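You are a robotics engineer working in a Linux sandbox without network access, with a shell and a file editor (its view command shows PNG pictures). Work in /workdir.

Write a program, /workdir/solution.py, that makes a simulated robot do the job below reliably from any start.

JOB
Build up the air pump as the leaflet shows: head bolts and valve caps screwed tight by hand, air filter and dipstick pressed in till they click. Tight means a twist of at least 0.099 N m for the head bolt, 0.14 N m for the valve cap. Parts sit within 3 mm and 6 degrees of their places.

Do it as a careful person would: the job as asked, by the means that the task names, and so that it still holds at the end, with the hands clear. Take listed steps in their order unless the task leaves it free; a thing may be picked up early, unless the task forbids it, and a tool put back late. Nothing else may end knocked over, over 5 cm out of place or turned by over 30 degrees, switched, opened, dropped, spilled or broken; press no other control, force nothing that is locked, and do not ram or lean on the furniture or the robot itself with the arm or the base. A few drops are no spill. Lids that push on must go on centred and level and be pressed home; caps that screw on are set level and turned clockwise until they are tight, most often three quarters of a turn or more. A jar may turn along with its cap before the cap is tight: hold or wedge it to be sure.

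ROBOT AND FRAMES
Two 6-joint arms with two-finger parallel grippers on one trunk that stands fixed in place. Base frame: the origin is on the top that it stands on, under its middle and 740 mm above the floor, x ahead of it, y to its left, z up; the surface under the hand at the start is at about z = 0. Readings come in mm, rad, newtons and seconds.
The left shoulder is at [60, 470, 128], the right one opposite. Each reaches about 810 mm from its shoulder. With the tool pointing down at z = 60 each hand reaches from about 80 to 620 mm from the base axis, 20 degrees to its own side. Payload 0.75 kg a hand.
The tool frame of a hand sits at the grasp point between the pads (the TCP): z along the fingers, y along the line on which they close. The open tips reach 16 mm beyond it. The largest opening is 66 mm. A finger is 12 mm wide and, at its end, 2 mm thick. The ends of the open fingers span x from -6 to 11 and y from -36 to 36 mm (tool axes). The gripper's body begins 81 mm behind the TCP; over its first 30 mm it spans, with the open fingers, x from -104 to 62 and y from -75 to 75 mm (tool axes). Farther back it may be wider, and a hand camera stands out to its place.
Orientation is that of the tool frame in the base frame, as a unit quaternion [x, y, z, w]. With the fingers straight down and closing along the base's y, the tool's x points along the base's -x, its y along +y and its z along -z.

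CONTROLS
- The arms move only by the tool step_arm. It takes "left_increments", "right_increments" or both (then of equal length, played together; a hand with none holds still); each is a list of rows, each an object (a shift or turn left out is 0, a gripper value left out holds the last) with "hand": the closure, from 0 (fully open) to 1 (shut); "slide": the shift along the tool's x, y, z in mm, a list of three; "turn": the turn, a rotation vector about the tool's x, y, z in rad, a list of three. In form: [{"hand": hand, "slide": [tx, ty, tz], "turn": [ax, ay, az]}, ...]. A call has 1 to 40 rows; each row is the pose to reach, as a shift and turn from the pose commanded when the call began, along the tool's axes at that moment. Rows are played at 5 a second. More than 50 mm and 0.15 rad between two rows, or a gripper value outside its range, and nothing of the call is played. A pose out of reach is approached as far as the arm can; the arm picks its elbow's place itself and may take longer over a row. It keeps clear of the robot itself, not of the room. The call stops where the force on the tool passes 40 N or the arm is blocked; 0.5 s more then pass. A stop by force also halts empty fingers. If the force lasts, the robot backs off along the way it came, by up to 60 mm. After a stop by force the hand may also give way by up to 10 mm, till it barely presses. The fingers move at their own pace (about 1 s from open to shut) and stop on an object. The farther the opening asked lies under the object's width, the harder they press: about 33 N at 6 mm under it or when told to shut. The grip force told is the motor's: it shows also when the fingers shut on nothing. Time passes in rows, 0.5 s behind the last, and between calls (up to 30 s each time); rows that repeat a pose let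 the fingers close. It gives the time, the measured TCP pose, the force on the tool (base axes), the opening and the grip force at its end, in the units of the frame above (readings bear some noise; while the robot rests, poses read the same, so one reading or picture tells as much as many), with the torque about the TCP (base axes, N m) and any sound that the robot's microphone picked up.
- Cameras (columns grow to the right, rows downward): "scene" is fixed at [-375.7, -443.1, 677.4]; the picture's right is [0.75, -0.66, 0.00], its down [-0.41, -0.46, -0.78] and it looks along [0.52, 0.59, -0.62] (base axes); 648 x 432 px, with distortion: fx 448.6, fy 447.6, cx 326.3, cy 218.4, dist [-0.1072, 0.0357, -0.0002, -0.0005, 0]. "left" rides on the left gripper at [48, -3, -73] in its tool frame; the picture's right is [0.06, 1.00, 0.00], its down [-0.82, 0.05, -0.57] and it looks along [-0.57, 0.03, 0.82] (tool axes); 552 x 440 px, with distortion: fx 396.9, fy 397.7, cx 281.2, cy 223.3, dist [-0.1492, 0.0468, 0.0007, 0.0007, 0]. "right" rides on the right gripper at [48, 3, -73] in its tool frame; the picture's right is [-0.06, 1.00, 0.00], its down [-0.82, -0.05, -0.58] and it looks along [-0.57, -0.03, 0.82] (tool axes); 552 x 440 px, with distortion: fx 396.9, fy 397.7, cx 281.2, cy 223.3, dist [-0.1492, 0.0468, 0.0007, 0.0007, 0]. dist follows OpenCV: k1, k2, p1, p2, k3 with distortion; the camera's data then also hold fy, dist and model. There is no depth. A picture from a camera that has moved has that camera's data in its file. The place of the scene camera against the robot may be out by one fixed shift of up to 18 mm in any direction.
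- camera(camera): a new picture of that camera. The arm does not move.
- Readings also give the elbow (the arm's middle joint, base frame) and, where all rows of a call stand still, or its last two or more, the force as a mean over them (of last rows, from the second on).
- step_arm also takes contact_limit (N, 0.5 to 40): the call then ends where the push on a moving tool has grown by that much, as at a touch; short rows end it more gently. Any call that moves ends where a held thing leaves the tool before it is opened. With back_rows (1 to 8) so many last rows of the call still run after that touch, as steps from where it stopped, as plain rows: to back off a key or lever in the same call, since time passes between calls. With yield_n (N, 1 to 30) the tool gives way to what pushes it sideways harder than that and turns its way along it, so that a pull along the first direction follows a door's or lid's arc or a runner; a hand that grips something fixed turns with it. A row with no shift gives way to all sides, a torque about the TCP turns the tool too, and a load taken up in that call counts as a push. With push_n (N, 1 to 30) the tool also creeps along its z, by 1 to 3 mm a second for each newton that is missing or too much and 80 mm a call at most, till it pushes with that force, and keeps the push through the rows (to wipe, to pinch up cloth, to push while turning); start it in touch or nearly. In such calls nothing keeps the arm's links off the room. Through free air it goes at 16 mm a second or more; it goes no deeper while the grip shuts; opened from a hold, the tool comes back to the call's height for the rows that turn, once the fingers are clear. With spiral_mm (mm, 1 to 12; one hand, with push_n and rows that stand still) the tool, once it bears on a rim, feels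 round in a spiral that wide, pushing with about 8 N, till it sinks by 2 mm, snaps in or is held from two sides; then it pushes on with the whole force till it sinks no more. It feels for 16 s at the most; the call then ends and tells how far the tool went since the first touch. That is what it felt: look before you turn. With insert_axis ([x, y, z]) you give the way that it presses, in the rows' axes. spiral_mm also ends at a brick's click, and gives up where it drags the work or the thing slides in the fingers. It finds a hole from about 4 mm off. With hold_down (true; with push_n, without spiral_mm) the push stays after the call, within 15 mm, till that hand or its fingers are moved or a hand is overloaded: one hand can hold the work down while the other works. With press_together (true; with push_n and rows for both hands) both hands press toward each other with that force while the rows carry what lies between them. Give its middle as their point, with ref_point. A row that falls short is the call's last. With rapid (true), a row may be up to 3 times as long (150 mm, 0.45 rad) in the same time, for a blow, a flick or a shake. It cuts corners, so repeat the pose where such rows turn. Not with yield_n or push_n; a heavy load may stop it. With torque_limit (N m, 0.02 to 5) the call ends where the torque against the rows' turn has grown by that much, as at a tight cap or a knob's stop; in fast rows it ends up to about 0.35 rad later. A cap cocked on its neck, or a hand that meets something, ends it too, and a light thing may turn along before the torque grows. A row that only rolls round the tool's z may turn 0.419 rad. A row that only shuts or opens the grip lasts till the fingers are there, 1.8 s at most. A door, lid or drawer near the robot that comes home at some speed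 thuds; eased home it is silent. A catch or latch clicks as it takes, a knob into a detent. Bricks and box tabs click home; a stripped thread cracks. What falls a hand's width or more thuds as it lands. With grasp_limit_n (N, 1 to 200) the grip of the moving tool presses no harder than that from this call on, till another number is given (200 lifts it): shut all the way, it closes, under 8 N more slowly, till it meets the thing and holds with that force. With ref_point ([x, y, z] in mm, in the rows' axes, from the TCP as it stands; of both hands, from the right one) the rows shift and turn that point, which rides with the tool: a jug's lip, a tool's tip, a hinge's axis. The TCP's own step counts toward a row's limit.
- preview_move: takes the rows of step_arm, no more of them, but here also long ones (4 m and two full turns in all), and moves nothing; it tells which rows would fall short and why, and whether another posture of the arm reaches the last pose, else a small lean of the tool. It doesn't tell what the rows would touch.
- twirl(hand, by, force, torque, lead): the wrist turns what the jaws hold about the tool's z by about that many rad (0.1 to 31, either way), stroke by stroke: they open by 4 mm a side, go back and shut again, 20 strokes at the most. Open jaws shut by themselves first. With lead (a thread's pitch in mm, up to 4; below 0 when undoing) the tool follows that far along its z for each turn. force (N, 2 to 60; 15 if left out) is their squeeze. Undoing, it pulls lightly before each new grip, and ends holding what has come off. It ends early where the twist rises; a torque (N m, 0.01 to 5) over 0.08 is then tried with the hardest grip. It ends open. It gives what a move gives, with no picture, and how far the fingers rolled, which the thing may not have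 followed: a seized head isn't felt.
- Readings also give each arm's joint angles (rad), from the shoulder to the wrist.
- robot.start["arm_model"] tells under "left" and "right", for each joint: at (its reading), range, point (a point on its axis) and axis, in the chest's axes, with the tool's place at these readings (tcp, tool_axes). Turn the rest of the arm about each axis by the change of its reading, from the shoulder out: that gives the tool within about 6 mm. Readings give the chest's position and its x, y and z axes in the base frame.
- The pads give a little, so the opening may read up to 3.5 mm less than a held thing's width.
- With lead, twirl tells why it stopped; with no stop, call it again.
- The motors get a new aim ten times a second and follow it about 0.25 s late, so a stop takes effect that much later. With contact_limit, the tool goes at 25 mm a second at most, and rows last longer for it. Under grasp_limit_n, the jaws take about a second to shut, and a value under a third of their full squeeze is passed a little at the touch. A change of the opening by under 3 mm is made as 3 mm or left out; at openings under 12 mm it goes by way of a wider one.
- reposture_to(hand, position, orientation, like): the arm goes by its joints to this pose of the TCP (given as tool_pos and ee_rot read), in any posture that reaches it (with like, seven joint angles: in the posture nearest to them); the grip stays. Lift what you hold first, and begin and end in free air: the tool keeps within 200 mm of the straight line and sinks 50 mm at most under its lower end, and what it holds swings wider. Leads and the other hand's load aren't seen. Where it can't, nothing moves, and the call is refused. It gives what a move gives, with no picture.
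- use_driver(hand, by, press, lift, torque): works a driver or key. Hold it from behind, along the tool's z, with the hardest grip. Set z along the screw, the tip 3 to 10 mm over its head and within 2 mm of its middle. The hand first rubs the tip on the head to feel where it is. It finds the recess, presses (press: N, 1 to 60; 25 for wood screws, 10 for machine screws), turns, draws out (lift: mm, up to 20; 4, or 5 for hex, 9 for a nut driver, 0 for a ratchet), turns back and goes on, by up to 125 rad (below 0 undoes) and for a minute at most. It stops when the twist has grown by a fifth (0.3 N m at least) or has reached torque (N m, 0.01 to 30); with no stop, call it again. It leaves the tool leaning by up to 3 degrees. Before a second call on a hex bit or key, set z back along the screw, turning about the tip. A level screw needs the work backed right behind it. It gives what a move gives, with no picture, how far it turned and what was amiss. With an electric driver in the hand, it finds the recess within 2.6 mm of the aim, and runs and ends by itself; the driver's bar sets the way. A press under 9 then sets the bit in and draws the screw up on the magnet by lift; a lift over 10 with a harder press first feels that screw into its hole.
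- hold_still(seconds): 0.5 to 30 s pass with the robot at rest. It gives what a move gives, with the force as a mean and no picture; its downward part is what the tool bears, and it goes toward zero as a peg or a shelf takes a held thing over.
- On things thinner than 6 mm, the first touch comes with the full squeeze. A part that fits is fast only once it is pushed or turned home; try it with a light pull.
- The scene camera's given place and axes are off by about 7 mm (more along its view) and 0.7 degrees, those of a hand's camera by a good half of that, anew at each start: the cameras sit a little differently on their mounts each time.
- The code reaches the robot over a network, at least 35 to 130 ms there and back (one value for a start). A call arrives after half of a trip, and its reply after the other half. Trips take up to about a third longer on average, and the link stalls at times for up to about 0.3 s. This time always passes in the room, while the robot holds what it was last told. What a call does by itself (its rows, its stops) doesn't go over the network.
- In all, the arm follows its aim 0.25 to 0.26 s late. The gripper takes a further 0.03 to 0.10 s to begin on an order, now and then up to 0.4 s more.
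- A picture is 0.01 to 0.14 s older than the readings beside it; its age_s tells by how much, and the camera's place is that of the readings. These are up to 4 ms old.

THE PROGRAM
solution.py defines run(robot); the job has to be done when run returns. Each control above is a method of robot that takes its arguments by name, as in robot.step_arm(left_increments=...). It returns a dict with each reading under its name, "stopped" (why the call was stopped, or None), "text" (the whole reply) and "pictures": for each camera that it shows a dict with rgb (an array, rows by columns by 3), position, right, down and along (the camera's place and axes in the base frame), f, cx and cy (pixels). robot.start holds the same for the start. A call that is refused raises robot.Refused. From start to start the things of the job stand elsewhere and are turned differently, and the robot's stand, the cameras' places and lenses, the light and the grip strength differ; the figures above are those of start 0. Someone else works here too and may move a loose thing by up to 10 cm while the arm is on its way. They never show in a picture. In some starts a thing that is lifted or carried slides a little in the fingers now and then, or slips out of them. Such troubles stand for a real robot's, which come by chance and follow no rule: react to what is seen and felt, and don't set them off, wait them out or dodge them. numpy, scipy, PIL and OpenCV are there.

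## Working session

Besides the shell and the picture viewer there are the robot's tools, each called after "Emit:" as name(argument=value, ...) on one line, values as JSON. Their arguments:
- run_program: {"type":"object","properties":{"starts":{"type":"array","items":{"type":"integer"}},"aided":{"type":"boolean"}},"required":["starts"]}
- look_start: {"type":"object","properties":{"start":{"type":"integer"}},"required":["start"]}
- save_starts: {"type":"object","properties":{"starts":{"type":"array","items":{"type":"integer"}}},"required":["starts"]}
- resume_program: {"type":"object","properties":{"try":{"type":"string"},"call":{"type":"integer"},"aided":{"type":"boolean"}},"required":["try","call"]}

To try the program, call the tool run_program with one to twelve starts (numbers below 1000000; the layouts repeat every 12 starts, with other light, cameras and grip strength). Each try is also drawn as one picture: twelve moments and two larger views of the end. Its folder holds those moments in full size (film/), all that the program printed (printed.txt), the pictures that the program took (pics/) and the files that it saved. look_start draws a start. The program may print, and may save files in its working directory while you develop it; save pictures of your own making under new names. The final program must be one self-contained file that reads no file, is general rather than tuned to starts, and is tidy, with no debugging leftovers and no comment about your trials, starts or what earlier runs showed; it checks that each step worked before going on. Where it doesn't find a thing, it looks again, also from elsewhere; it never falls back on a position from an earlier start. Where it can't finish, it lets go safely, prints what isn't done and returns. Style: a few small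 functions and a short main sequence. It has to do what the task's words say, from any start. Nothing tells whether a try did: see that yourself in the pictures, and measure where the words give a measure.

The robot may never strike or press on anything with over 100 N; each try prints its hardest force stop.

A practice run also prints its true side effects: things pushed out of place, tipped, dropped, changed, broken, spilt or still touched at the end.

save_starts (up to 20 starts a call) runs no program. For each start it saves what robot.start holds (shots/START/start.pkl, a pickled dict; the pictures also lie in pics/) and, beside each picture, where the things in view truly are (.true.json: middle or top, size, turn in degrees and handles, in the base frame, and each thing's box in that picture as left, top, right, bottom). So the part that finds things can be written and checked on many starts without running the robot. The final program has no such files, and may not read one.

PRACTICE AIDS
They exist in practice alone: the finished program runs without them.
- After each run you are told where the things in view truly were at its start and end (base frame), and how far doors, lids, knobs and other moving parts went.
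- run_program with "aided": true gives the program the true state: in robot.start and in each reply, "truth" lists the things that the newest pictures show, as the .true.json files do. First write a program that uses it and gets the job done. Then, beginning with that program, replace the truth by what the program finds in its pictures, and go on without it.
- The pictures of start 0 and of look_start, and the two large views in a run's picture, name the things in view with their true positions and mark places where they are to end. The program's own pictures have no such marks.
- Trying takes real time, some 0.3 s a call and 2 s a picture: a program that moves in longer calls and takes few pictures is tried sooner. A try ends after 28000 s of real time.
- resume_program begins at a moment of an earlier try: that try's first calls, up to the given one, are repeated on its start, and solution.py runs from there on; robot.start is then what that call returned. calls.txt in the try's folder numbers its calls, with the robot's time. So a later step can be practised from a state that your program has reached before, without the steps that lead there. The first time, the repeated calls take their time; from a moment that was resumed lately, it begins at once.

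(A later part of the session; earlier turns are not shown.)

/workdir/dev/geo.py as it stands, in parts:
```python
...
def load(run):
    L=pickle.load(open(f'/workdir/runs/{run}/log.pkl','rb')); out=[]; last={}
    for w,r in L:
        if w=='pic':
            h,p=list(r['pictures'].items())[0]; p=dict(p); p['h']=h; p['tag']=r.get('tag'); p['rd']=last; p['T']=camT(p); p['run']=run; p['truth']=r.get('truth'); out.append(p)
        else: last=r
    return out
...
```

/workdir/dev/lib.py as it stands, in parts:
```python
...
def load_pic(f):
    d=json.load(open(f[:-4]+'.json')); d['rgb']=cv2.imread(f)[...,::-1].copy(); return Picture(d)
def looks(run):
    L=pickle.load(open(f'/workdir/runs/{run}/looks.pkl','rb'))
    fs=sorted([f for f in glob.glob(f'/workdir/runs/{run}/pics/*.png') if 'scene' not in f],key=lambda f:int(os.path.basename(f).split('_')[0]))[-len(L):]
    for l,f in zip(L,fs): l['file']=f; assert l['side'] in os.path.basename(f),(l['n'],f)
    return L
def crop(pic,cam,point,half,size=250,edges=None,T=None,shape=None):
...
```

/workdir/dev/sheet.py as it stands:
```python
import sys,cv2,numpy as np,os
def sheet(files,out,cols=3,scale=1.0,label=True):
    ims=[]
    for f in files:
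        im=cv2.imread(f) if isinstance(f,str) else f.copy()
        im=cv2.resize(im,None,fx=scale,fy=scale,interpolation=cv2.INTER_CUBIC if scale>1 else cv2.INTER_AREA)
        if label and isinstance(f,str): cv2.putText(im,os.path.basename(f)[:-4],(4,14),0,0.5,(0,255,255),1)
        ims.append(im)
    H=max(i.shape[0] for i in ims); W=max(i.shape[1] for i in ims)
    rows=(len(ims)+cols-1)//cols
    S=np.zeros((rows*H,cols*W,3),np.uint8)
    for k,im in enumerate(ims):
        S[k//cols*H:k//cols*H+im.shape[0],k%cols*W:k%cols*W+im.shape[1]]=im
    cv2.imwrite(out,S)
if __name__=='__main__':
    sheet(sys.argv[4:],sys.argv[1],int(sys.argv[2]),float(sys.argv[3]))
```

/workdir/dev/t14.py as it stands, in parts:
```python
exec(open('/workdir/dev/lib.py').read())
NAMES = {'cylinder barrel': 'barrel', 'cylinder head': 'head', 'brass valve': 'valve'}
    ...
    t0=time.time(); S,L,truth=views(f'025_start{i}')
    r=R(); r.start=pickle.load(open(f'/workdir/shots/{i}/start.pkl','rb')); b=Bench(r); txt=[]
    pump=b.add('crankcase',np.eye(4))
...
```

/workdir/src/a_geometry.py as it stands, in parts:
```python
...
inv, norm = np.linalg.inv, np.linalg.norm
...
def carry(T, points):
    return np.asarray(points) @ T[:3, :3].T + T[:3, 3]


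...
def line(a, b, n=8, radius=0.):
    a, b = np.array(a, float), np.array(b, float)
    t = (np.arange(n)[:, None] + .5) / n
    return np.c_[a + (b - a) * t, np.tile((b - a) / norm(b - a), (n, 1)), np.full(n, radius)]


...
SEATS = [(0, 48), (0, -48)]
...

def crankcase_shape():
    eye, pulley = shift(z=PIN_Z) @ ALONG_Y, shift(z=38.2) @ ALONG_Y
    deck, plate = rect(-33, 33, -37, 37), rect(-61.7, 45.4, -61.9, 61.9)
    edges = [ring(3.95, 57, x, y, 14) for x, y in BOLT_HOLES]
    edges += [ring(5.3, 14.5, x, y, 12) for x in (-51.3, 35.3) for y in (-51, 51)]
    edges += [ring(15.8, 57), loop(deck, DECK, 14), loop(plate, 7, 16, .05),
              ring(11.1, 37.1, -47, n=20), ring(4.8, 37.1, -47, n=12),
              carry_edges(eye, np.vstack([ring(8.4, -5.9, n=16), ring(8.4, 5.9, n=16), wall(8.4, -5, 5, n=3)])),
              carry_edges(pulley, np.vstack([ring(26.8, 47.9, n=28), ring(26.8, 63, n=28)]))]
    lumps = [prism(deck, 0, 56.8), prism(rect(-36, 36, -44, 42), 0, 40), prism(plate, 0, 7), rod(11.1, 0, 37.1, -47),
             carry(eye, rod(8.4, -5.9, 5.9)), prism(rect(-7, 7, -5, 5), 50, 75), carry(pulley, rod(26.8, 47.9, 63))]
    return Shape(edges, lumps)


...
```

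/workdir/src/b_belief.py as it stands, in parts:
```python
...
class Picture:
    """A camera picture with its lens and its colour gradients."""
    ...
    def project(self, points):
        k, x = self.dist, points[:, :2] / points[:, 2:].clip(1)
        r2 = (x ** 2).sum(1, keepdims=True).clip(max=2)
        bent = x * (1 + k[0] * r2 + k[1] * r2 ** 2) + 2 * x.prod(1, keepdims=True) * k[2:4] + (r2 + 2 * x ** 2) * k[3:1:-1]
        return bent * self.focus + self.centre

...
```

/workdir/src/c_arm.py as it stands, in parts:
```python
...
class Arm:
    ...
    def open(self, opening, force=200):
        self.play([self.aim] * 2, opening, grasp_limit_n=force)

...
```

View /workdir/v/s.png

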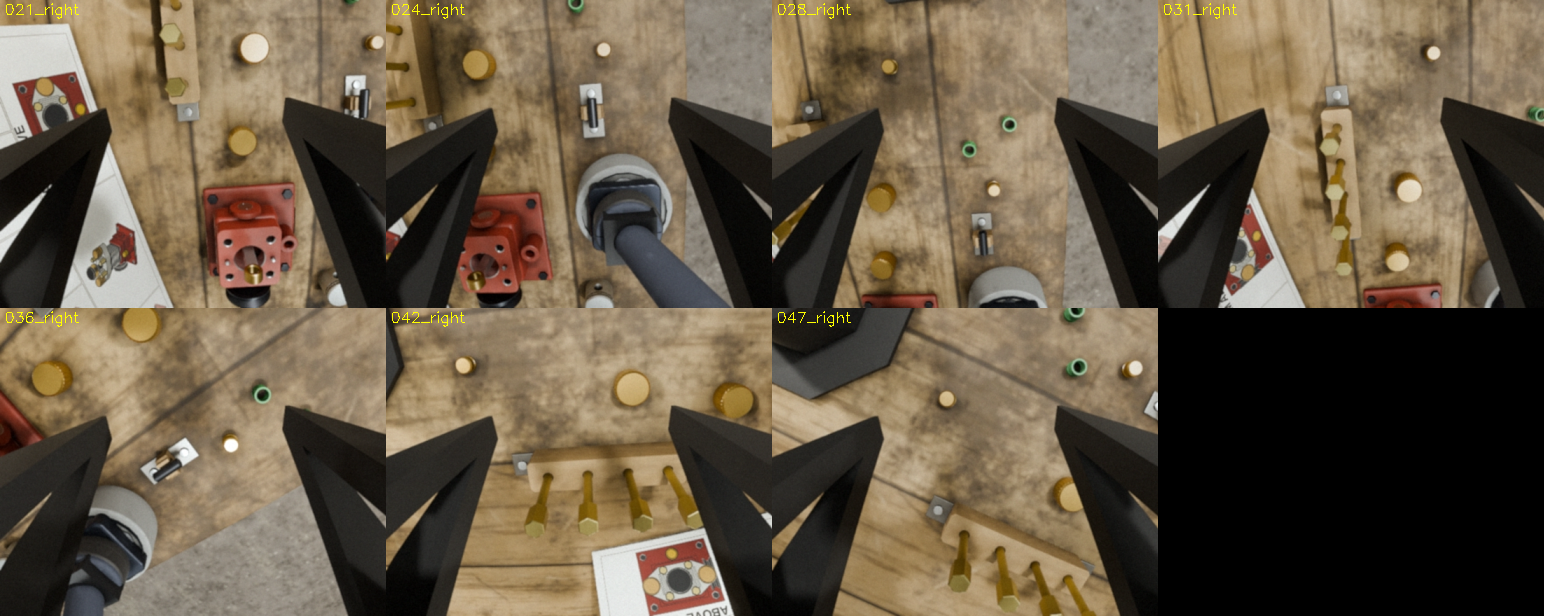

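```bash
cd /workdir; python3 - <<'E'
import json,glob
for i in range(12):
    seen={}
    for f in glob.glob(f'/workdir/shots/{i}/pics/*.true.json'):
        d=json.load(open(f)); d=d if isinstance(d,list) else d.get('things')
        for o in d:
            if not any(k in o['name'] for k in('piston','cylinder','valve','bolt','filter','dipstick','crank')): seen[o['name']]=[o['centre'],o['size'],o['yaw'],o.get('tilt'),o['foot_top_z']]
    print(i,seen)
E
```

```text
0 {}
1 {}
2 {}
3 {}
4 {}
5 {}
6 {'leaflet': [[387.0, 4.0, 133.0], [420.0, 193.0, 265.0], -98.0, 0, [0.0, 265.0]]}
7 {}
8 {}
9 {}
10 {'leaflet': [[426.0, 76.0, 133.0], [420.0, 193.0, 265.0], -89.0, 0, [0.0, 265.0]]}
11 {}
```

```bash
cd /workdir; python3 - <<'E'
import pickle,numpy as np
for i in range(12):
    seen={}
    for l in pickle.load(open(f'/workdir/runs/025_start{i}/looks.pkl','rb')):
        for o in l['truth']:
            if not any(k in o['name'] for k in('piston','cylinder','valve','bolt','filter','dipstick','crank')): seen[o['name']]=[o['centre'],o['size'],o['yaw']]
    t=''
    if 'leaflet' in seen:
        c,s,y=seen['leaflet']; a=np.radians(y); u=np.array([np.cos(a),np.sin(a)]); v=np.array([-u[1],u[0]])
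        t=[(c[:2]+p*u*s[0]/2-v*s[1]/2).round() for p in(-1,1)]
    print(i,seen,t)
E
```

```text
0 {} 
1 {} 
2 {} 
3 {} 
4 {} 
5 {} 
6 {'silicone spray can': [[543.0, 495.0, 100.0], [62.0, 62.0, 200.0], -84.0], 'leaflet': [[387.0, 4.0, 133.0], [420.0, 193.0, 265.0], -98.0]} [array([321., 225.]), array([ 262., -191.])]
7 {} 
8 {} 
9 {} 
10 {'silicone spray can': [[543.0, 495.0, 100.0], [62.0, 62.0, 200.0], -84.0]} 
11 {} 
```

```bash
cd /workdir; cat > dev/t19.py <<'E'
exec(open('/workdir/dev/lib.py').read())
ims=[]
X,Y=np.meshgrid(np.arange(150,450,2.),np.arange(400,-400,-2.)); P=np.c_[X.ravel(),Y.ravel(),0*X.ravel()]
for i in range(12):
    pic=Picture(pickle.load(open(f'/workdir/shots/{i}/start.pkl','rb'))['pictures']['scene'])
    px=pic.project(carry(inv(pic.read_pose),P)).reshape(*X.shape,2).astype(np.float32)
    im=cv2.remap(pic.rgb[...,::-1],px,None,cv2.INTER_LINEAR).copy()
    for x in (200,275): cv2.line(im,((x-150)//2,0),((x-150)//2,400),(255,255,0),1)
    cv2.putText(im,str(i),(2,14),0,.5,(0,255,255)); ims.append(im)
sheet(ims,'/workdir/v/s.png',12)
E
python3 dev/t19.py
```

```text
(no output)
```

View /workdir/v/s.png

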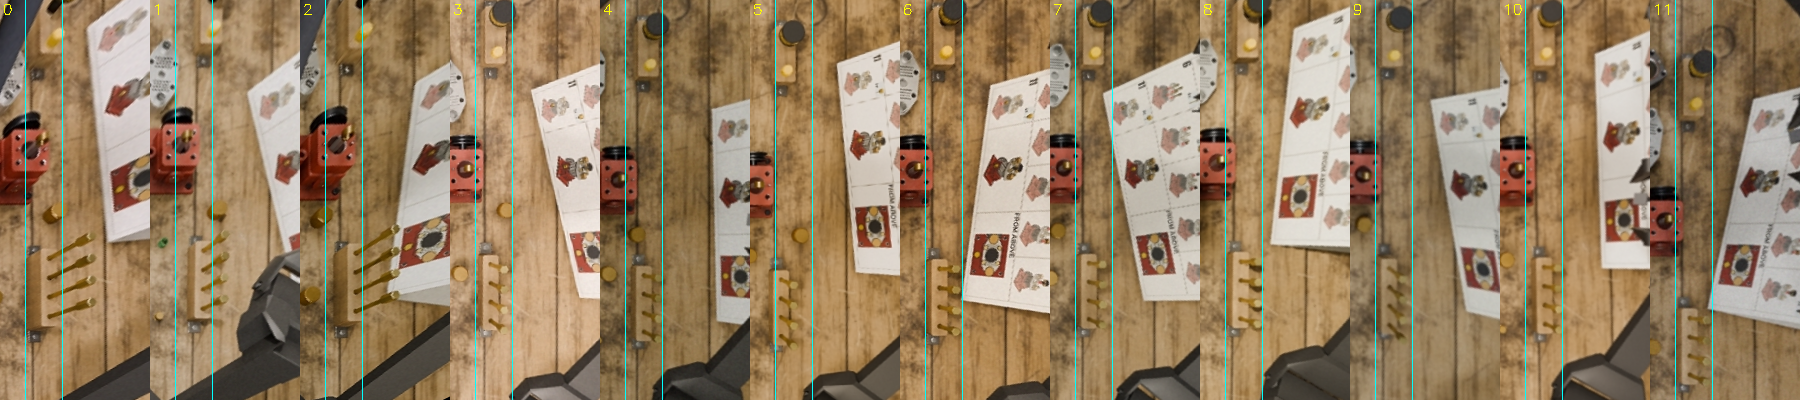

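```bash
cd /workdir; grep -E "moment|TEXT|TRUTH" runs/019_start0/log.txt | sed -n '/TEXT/,$p' | cut -c1-210 | grep -A14 "TEXT" | head -44; echo ...; grep -hE "moment" runs/023_start0/log.txt | awk '{printf "%s ", $NF}'; echo; grep -hE "TEXT|pressed" runs/024_start0/log.txt | cut -c1-220
```

```text
[583] TEXT step_arm {'grasp_limit_n': 200} right joints allow a turn about the tool's z of: [3.316, -2.618] | heard: thud
[585] TRUTH [([177.0, 72.0, 106.0], -71.0, 0, [54.0, 158.0]), ([133.0, 72.0, 106.0], 49.0, 0, [54.0, 158.0]), ([177.0, 28.0, 106.0], -70.0, 0, [54.0, 158.0])]
[606] TRUTH [([177.0, 72.0, 104.0], -19.0, 0, [52.0, 156.0]), ([133.0, 72.0, 106.0], 49.0, 0, [54.0, 158.0]), ([177.0, 28.0, 106.0], -70.0, 0, [54.0, 158.0])]
[611] TRUTH [([177.0, 72.0, 103.0], 42.0, 0, [51.0, 155.0]), ([133.0, 72.0, 106.0], 49.0, 0, [54.0, 158.0]), ([177.0, 28.0, 106.0], -70.0, 0, [54.0, 158.0])]
[616] TRUTH [([177.0, 72.0, 102.0], 102.0, 0, [50.0, 154.0]), ([133.0, 72.0, 106.0], 49.0, 0, [54.0, 158.0]), ([177.0, 28.0, 106.0], -70.0, 0, [54.0, 158.0])]
[621] TRUTH [([177.0, 72.0, 101.0], 162.0, 0, [49.0, 153.0]), ([133.0, 72.0, 106.0], 49.0, 0, [54.0, 158.0]), ([177.0, 28.0, 106.0], -70.0, 0, [54.0, 158.0])]
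[626] TRUTH [([177.0, 72.0, 100.0], -138.0, 0, [48.0, 152.0]), ([133.0, 72.0, 106.0], 49.0, 0, [54.0, 158.0]), ([177.0, 28.0, 106.0], -70.0, 0, [54.0, 158.0])]
[631] TRUTH [([177.0, 72.0, 99.0], -78.0, 0, [47.0, 151.0]), ([133.0, 72.0, 106.0], 50.0, 0, [54.0, 158.0]), ([177.0, 28.0, 106.0], -70.0, 0, [54.0, 158.0])]
[636] TRUTH [([177.0, 73.0, 98.0], -18.0, 0, [46.0, 150.0]), ([133.0, 72.0, 106.0], 50.0, 0, [54.0, 158.0]), ([177.0, 29.0, 106.0], -70.0, 0, [54.0, 158.0])]
[638] TEXT step_arm {'torque_limit': 0.08} left joints allow a turn about the tool's z of: [4.538, -1.396] | stopped in row 5 (left hand): the torque grew by the amount asked; the commanded pose is now the meas
[640] moment [-0.25 -0.12  0.17]
[641] moment [ 0.00 -0.14  0.27]
[643] TRUTH [([177.0, 73.0, 98.0], -73.0, 0, [46.0, 150.0]), ([133.0, 72.0, 106.0], 50.0, 0, [54.0, 158.0]), ([177.0, 29.0, 106.0], -70.0, 0, [54.0, 158.0])]
[665] TRUTH [([177.0, 73.0, 98.0], -73.0, 0, [46.0, 150.0]), ([133.0, 72.0, 104.0], 97.0, 0, [52.0, 156.0]), ([177.0, 29.0, 106.0], -70.0, 0, [54.0, 158.0])]
[670] TRUTH [([177.0, 73.0, 98.0], -73.0, 0, [46.0, 150.0]), ([133.0, 72.0, 103.0], 156.0, 0, [51.0, 155.0]), ([177.0, 29.0, 106.0], -70.0, 0, [54.0, 158.0])]
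[675] TRUTH [([177.0, 73.0, 98.0], -73.0, 0, [46.0, 150.0]), ([133.0, 72.0, 102.0], -144.0, 0, [50.0, 154.0]), ([177.0, 29.0, 106.0], -70.0, 0, [54.0, 158.0])]
[680] TRUTH [([177.0, 73.0, 98.0], -73.0, 0, [46.0, 150.0]), ([133.0, 72.0, 101.0], -84.0, 0, [49.0, 153.0]), ([177.0, 29.0, 106.0], -70.0, 0, [54.0, 158.0])]
[685] TRUTH [([177.0, 73.0, 98.0], -73.0, 0, [46.0, 150.0]), ([133.0, 73.0, 100.0], -24.0, 0, [48.0, 152.0]), ([177.0, 29.0, 106.0], -70.0, 0, [54.0, 158.0])]
[690] TRUTH [([177.0, 73.0, 98.0], -73.0, 0, [46.0, 150.0]), ([133.0, 73.0, 99.0], 36.0, 0, [47.0, 151.0]), ([177.0, 29.0, 106.0], -70.0, 0, [54.0, 158.0])]
[697] TRUTH [([177.0, 73.0, 98.0], -73.0, 0, [46.0, 150.0]), ([133.0, 73.0, 98.0], 96.0, 0, [46.0, 150.0]), ([177.0, 29.0, 106.0], -70.0, 0, [54.0, 158.0])]
[699] TEXT step_arm {'torque_limit': 0.08} left joints allow a turn about the tool's z of: [4.538, -1.396] | stopped in row 5 (left hand): the torque grew by the amount asked; the commanded pose is now the meas
[701] moment [-0.08  0.11  0.13]
[702] moment [-0.04 -0.02  0.21]
[704] TRUTH [([177.0, 73.0, 98.0], -73.0, 0, [46.0, 150.0]), ([133.0, 73.0, 98.0], 47.0, 0, [46.0, 150.0]), ([177.0, 29.0, 106.0], -70.0, 0, [54.0, 158.0])]
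[725] TRUTH [([177.0, 73.0, 98.0], -73.0, 0, [46.0, 150.0]), ([133.0, 73.0, 98.0], 47.0, 0, [46.0, 150.0]), ([177.0, 29.0, 104.0], -19.0, 0, [52.0, 156.0])]
[730] TRUTH [([177.0, 73.0, 98.0], -73.0, 0, [46.0, 150.0]), ([133.0, 73.0, 98.0], 47.0, 0, [46.0, 150.0]), ([177.0, 29.0, 103.0], 39.0, 0, [51.0, 155.0])]
[735] TRUTH [([177.0, 73.0, 98.0], -73.0, 0, [46.0, 150.0]), ([133.0, 73.0, 98.0], 47.0, 0, [46.0, 150.0]), ([177.0, 29.0, 102.0], 100.0, 0, [50.0, 154.0])]
[740] TRUTH [([177.0, 73.0, 98.0], -73.0, 0, [46.0, 150.0]), ([133.0, 73.0, 98.0], 47.0, 0, [46.0, 150.0]), ([177.0, 29.0, 101.0], 160.0, 0, [49.0, 153.0])]
[745] TRUTH [([177.0, 73.0, 98.0], -73.0, 0, [46.0, 150.0]), ([133.0, 73.0, 98.0], 47.0, 0, [46.0, 150.0]), ([177.0, 29.0, 100.0], -139.0, 0, [48.0, 152.0])]
[750] TRUTH [([177.0, 73.0, 98.0], -73.0, 0, [46.0, 150.0]), ([133.0, 73.0, 98.0], 47.0, 0, [46.0, 150.0]), ([177.0, 29.0, 99.0], -81.0, 0, [47.0, 151.0])]
[758] TRUTH [([177.0, 73.0, 98.0], -73.0, 0, [46.0, 150.0]), ([133.0, 73.0, 98.0], 47.0, 0, [46.0, 150.0]), ([177.0, 29.0, 98.0], -21.0, 0, [46.0, 150.0])]
[760] TEXT step_arm {'torque_limit': 0.08} left joints allow a turn about the tool's z of: [4.538, -1.396] | stopped in row 5 (left hand): the torque grew by the amount asked; the commanded pose is now the meas
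[762] moment [-0.02 -0.05  0.02]
[763] moment [-0.06 -0.04  0.13]
[764] moment [-0.01 -0.06  0.11]
[765] moment [-0.04 -0.03  0.16]
[766] moment [-0.04 -0.05  0.10]
[767] moment [ 0.00 -0.02  0.10]
[768] moment [ 0.04 -0.07  0.00]
[769] moment [0.00 0.03 0.06]
[770] moment [0.06 0.04 0.06]
[771] moment [0.06 0.01 0.07]
[772] moment [-0.02  0.00  0.12]
[773] moment [0.03 0.01 0.11]
...
0.07] 0.11] 0.11] 0.12] 0.13] 0.17] 0.17] 0.15] 0.16] 0.23] 0.22] 0.27] 0.30] 0.00] 0.16] 0.15] 0.17] 0.21] 0.20] 0.22] 0.19] 0.22] 0.27] 0.26] 0.26] 0.29] 
[932] TEXT step_arm {} left joints allow a turn about the tool's z of: [3.142, -2.967] | heard: snap
[936] pressed : [[1.0, 0.0, 0.0002], [0.0, 1.0, 0.0], [-0.0002, 0.0, 1.0]]
[996] TEXT step_arm {} left joints allow a turn about the tool's z of: [0.349, -0.175] | heard: snap
[999] pressed , 0.0, 0.0001], [0.0, 1.0, 0.0001], [-0.0001, -0.0001, 1.0]]
```

```bash
cd /workdir; python3 - <<'E'
import pickle,numpy as np
np.set_printoptions(precision=2,suppress=True,linewidth=200)
J=pickle.load(open('runs/019_start0/joints.pkl','rb'))
cw=[];ccw=[]
for n,side,k,q0,q1,qa,held,F,M in J:
    d=np.degrees(q1[5]-q0[5])
    if n>585 and abs(d)>200: (cw if d<0 else ccw).append(M[2])
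print('cw',np.array(cw),np.mean(cw),np.std(cw)); print('ccw',np.mean(ccw),np.std(ccw))
for n,side,k,q0,q1,qa,held,F,M in J:
    if 759<n<800: print(n,k,round(np.degrees(q1[5]),1),round(np.degrees(qa[5]),1),M[2],end=' | ')
E
sed -n '/^\[760\]/,/^\[790\]/p' runs/019_start0/log.txt | grep -E " w |TRUTH" | awk '{printf "%s:%s ", $1,$(NF-1)}'; sed -n '/^\[780\]/,/^\[812\]/p' runs/019_start0/log.txt | grep -E "TRUTH|moment" | cut -c1-200 | tail -12
```

```text
cw [-0.03  0.02 -0.01 -0.01  0.02  0.02  0.02  0.02 -0.03 -0.01  0.02  0.   -0.03  0.02 -0.01  0.01  0.03  0.01  0.    0.01  0.01 -0.03  0.05  0.01  0.    0.01 -0.01  0.02 -0.01  0.02 -0.03  0.    0.  ] 0.003333333333333334 0.01933228837301404
ccw 0.00696969696969697 0.021246725021767398
760 14 89.3 89.3 -0.04 | 761 2 89.9 89.3 -0.07 | 762 1 89.6 88.1 0.02 | 763 1 88.7 86.9 0.13 | 764 1 87.8 85.7 0.11 | 765 1 86.6 84.5 0.16 | 766 1 85.4 83.3 0.1 | 767 1 84.2 82.1 0.1 | 768 1 82.2 80.9 0.0 | 769 1 81.3 79.7 0.06 | 770 1 80.2 78.5 0.06 | 771 1 79.4 77.3 0.07 | 772 1 78.2 76.1 0.12 | 773 1 77.0 74.9 0.11 | 774 1 75.1 73.7 0.06 | 775 1 73.7 72.5 -0.03 | 776 1 72.8 71.3 0.04 | 777 1 71.5 70.1 0.03 | 778 1 71.3 68.9 0.2 | 779 1 70.3 67.7 0.17 | 780 1 68.9 66.5 0.17 | 781 1 67.7 65.3 0.18 | 782 2 66.5 65.3 0.01 | 783 4 156.5 155.9 0.0 | 785 2 156.7 155.9 -0.03 | 786 14 152.5 152.5 0.04 | 787 2 153.1 152.5 -0.07 | 788 1 153.1 151.3 0.11 | 789 1 152.7 150.1 0.22 | 790 2 151.5 150.1 0.02 | 792 6 150.5 149.6 0.0 | 794 2 -7.5 -6.4 0.03 | 796 4 156.8 156.4 -0.03 | 798 4 157.0 156.1 0.04 | 799 4 156.9 155.8 0.01 | [760]:12.3 [761]:11.6 [762]:11.2 [763]:11.2 [764]:11.2 [765]:11.2 [766]:11.2 [767]:11.2 [768]:11.0 [769]:10.8 [770]:10.8 [771]:10.8 [772]:10.6 [773]:10.6 [774]:7.0 [775]:4.4 [776]:4.2 [777]:4.0 [778]:4.2 [779]:4.0 [780]:4.0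 [781]:3.8 [782]:23.8 [783]:23.8 [784]:[46.0, [785]:12.5 [786]:12.9 [787]:12.0 [788]:12.0 [789]:12.0 [790]:23.9 [780] moment [ 0.04 -0.10  0.17]
[781] moment [-0.13 -0.13  0.18]
[784] TRUTH [([178.0, 72.0, 98.0], -74.0, 0, [46.0, 150.0]), ([134.0, 72.0, 98.0], 47.0, 0, [46.0, 150.0]), ([178.0, 28.0, 98.0], -71.0, 0, [46.0, 150.0])]
[788] moment [0.06 0.09 0.11]
[789] moment [0.15 0.14 0.22]
[791] TRUTH [([178.0, 72.0, 98.0], -74.0, 0, [46.0, 150.0]), ([134.0, 72.0, 98.0], 47.0, 0, [46.0, 150.0]), ([178.0, 28.0, 98.0], -73.0, 0, [46.0, 150.0])]
```

```bash
cd /workdir; cat > dev/t20.py <<'E'
exec(open('/workdir/dev/lib.py').read())
L=looks('023_start0'); ims=[]
for k,l in enumerate(L[:34]):
    if l['held'] or (k and not L[k-1]['held']): continue
    P=[T for n,T in l['things'] if n=='crankcase'][0]; pic=load_pic(l['file'])
    for seat in SEATS:
        im=crop(pic,l['cam'],carry(P,(*seat,134)),18,200); cv2.putText(im,f"{l['n']} {L[k-1]['held']}",(2,12),0,.45,(0,255,255)); ims.append(im)
sheet(ims,'/workdir/v/s.png',8)
E
python3 dev/t20.py; grep -hE "track (valve|air|dip|head bolt)" runs/023_start0/log.txt runs/024_start0/log.txt | awk '{n=$3; m=$4; if ($4 !~ /^0/) {n=$3" "$4; m=$5}; a[n]=a[n]" "m} END {for (k in a) print k":"a[k]}' | cut -c1-420
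```

```text
valve spring: 0.96 0.94 0.90 0.82 0.74 0.83 0.89 0.90 0.90 0.92 0.74 0.72 0.79 0.85 0.83 0.76 0.90 0.79
head bolt: 0.15 0.70 0.74 0.62 0.55 0.72 0.53 0.73 0.49 0.52 0.72 0.75 0.65 0.58 0.73 0.53 0.74 0.61 0.55 0.98 0.49 0.82 0.73 0.83 0.71 0.48 0.79 0.73 0.78 0.13 0.56 0.63 0.79 0.63 0.72 0.02 0.73 0.58 0.82 0.79 0.78 0.76 0.13 0.81 0.51
dipstick: 0.68 0.71 0.66 0.61 0.71 0.68 0.64 0.69
valve cap: 0.71 0.71 0.58 0.61 0.57 0.57 0.65 0.79 0.79 0.72 0.64 0.69 0.69 0.59 0.62 0.69 0.75 0.67 0.68 0.69 0.64 0.70 0.65 0.68 0.70 0.64 0.70 0.72 0.12 0.07
valve: 0.87 0.86 0.79 0.80 0.67 0.62 0.79 0.82 0.85 0.78 0.68 0.62
air filter: 0.70 0.69 0.60 0.56 0.56 0.58 0.52 0.64
```

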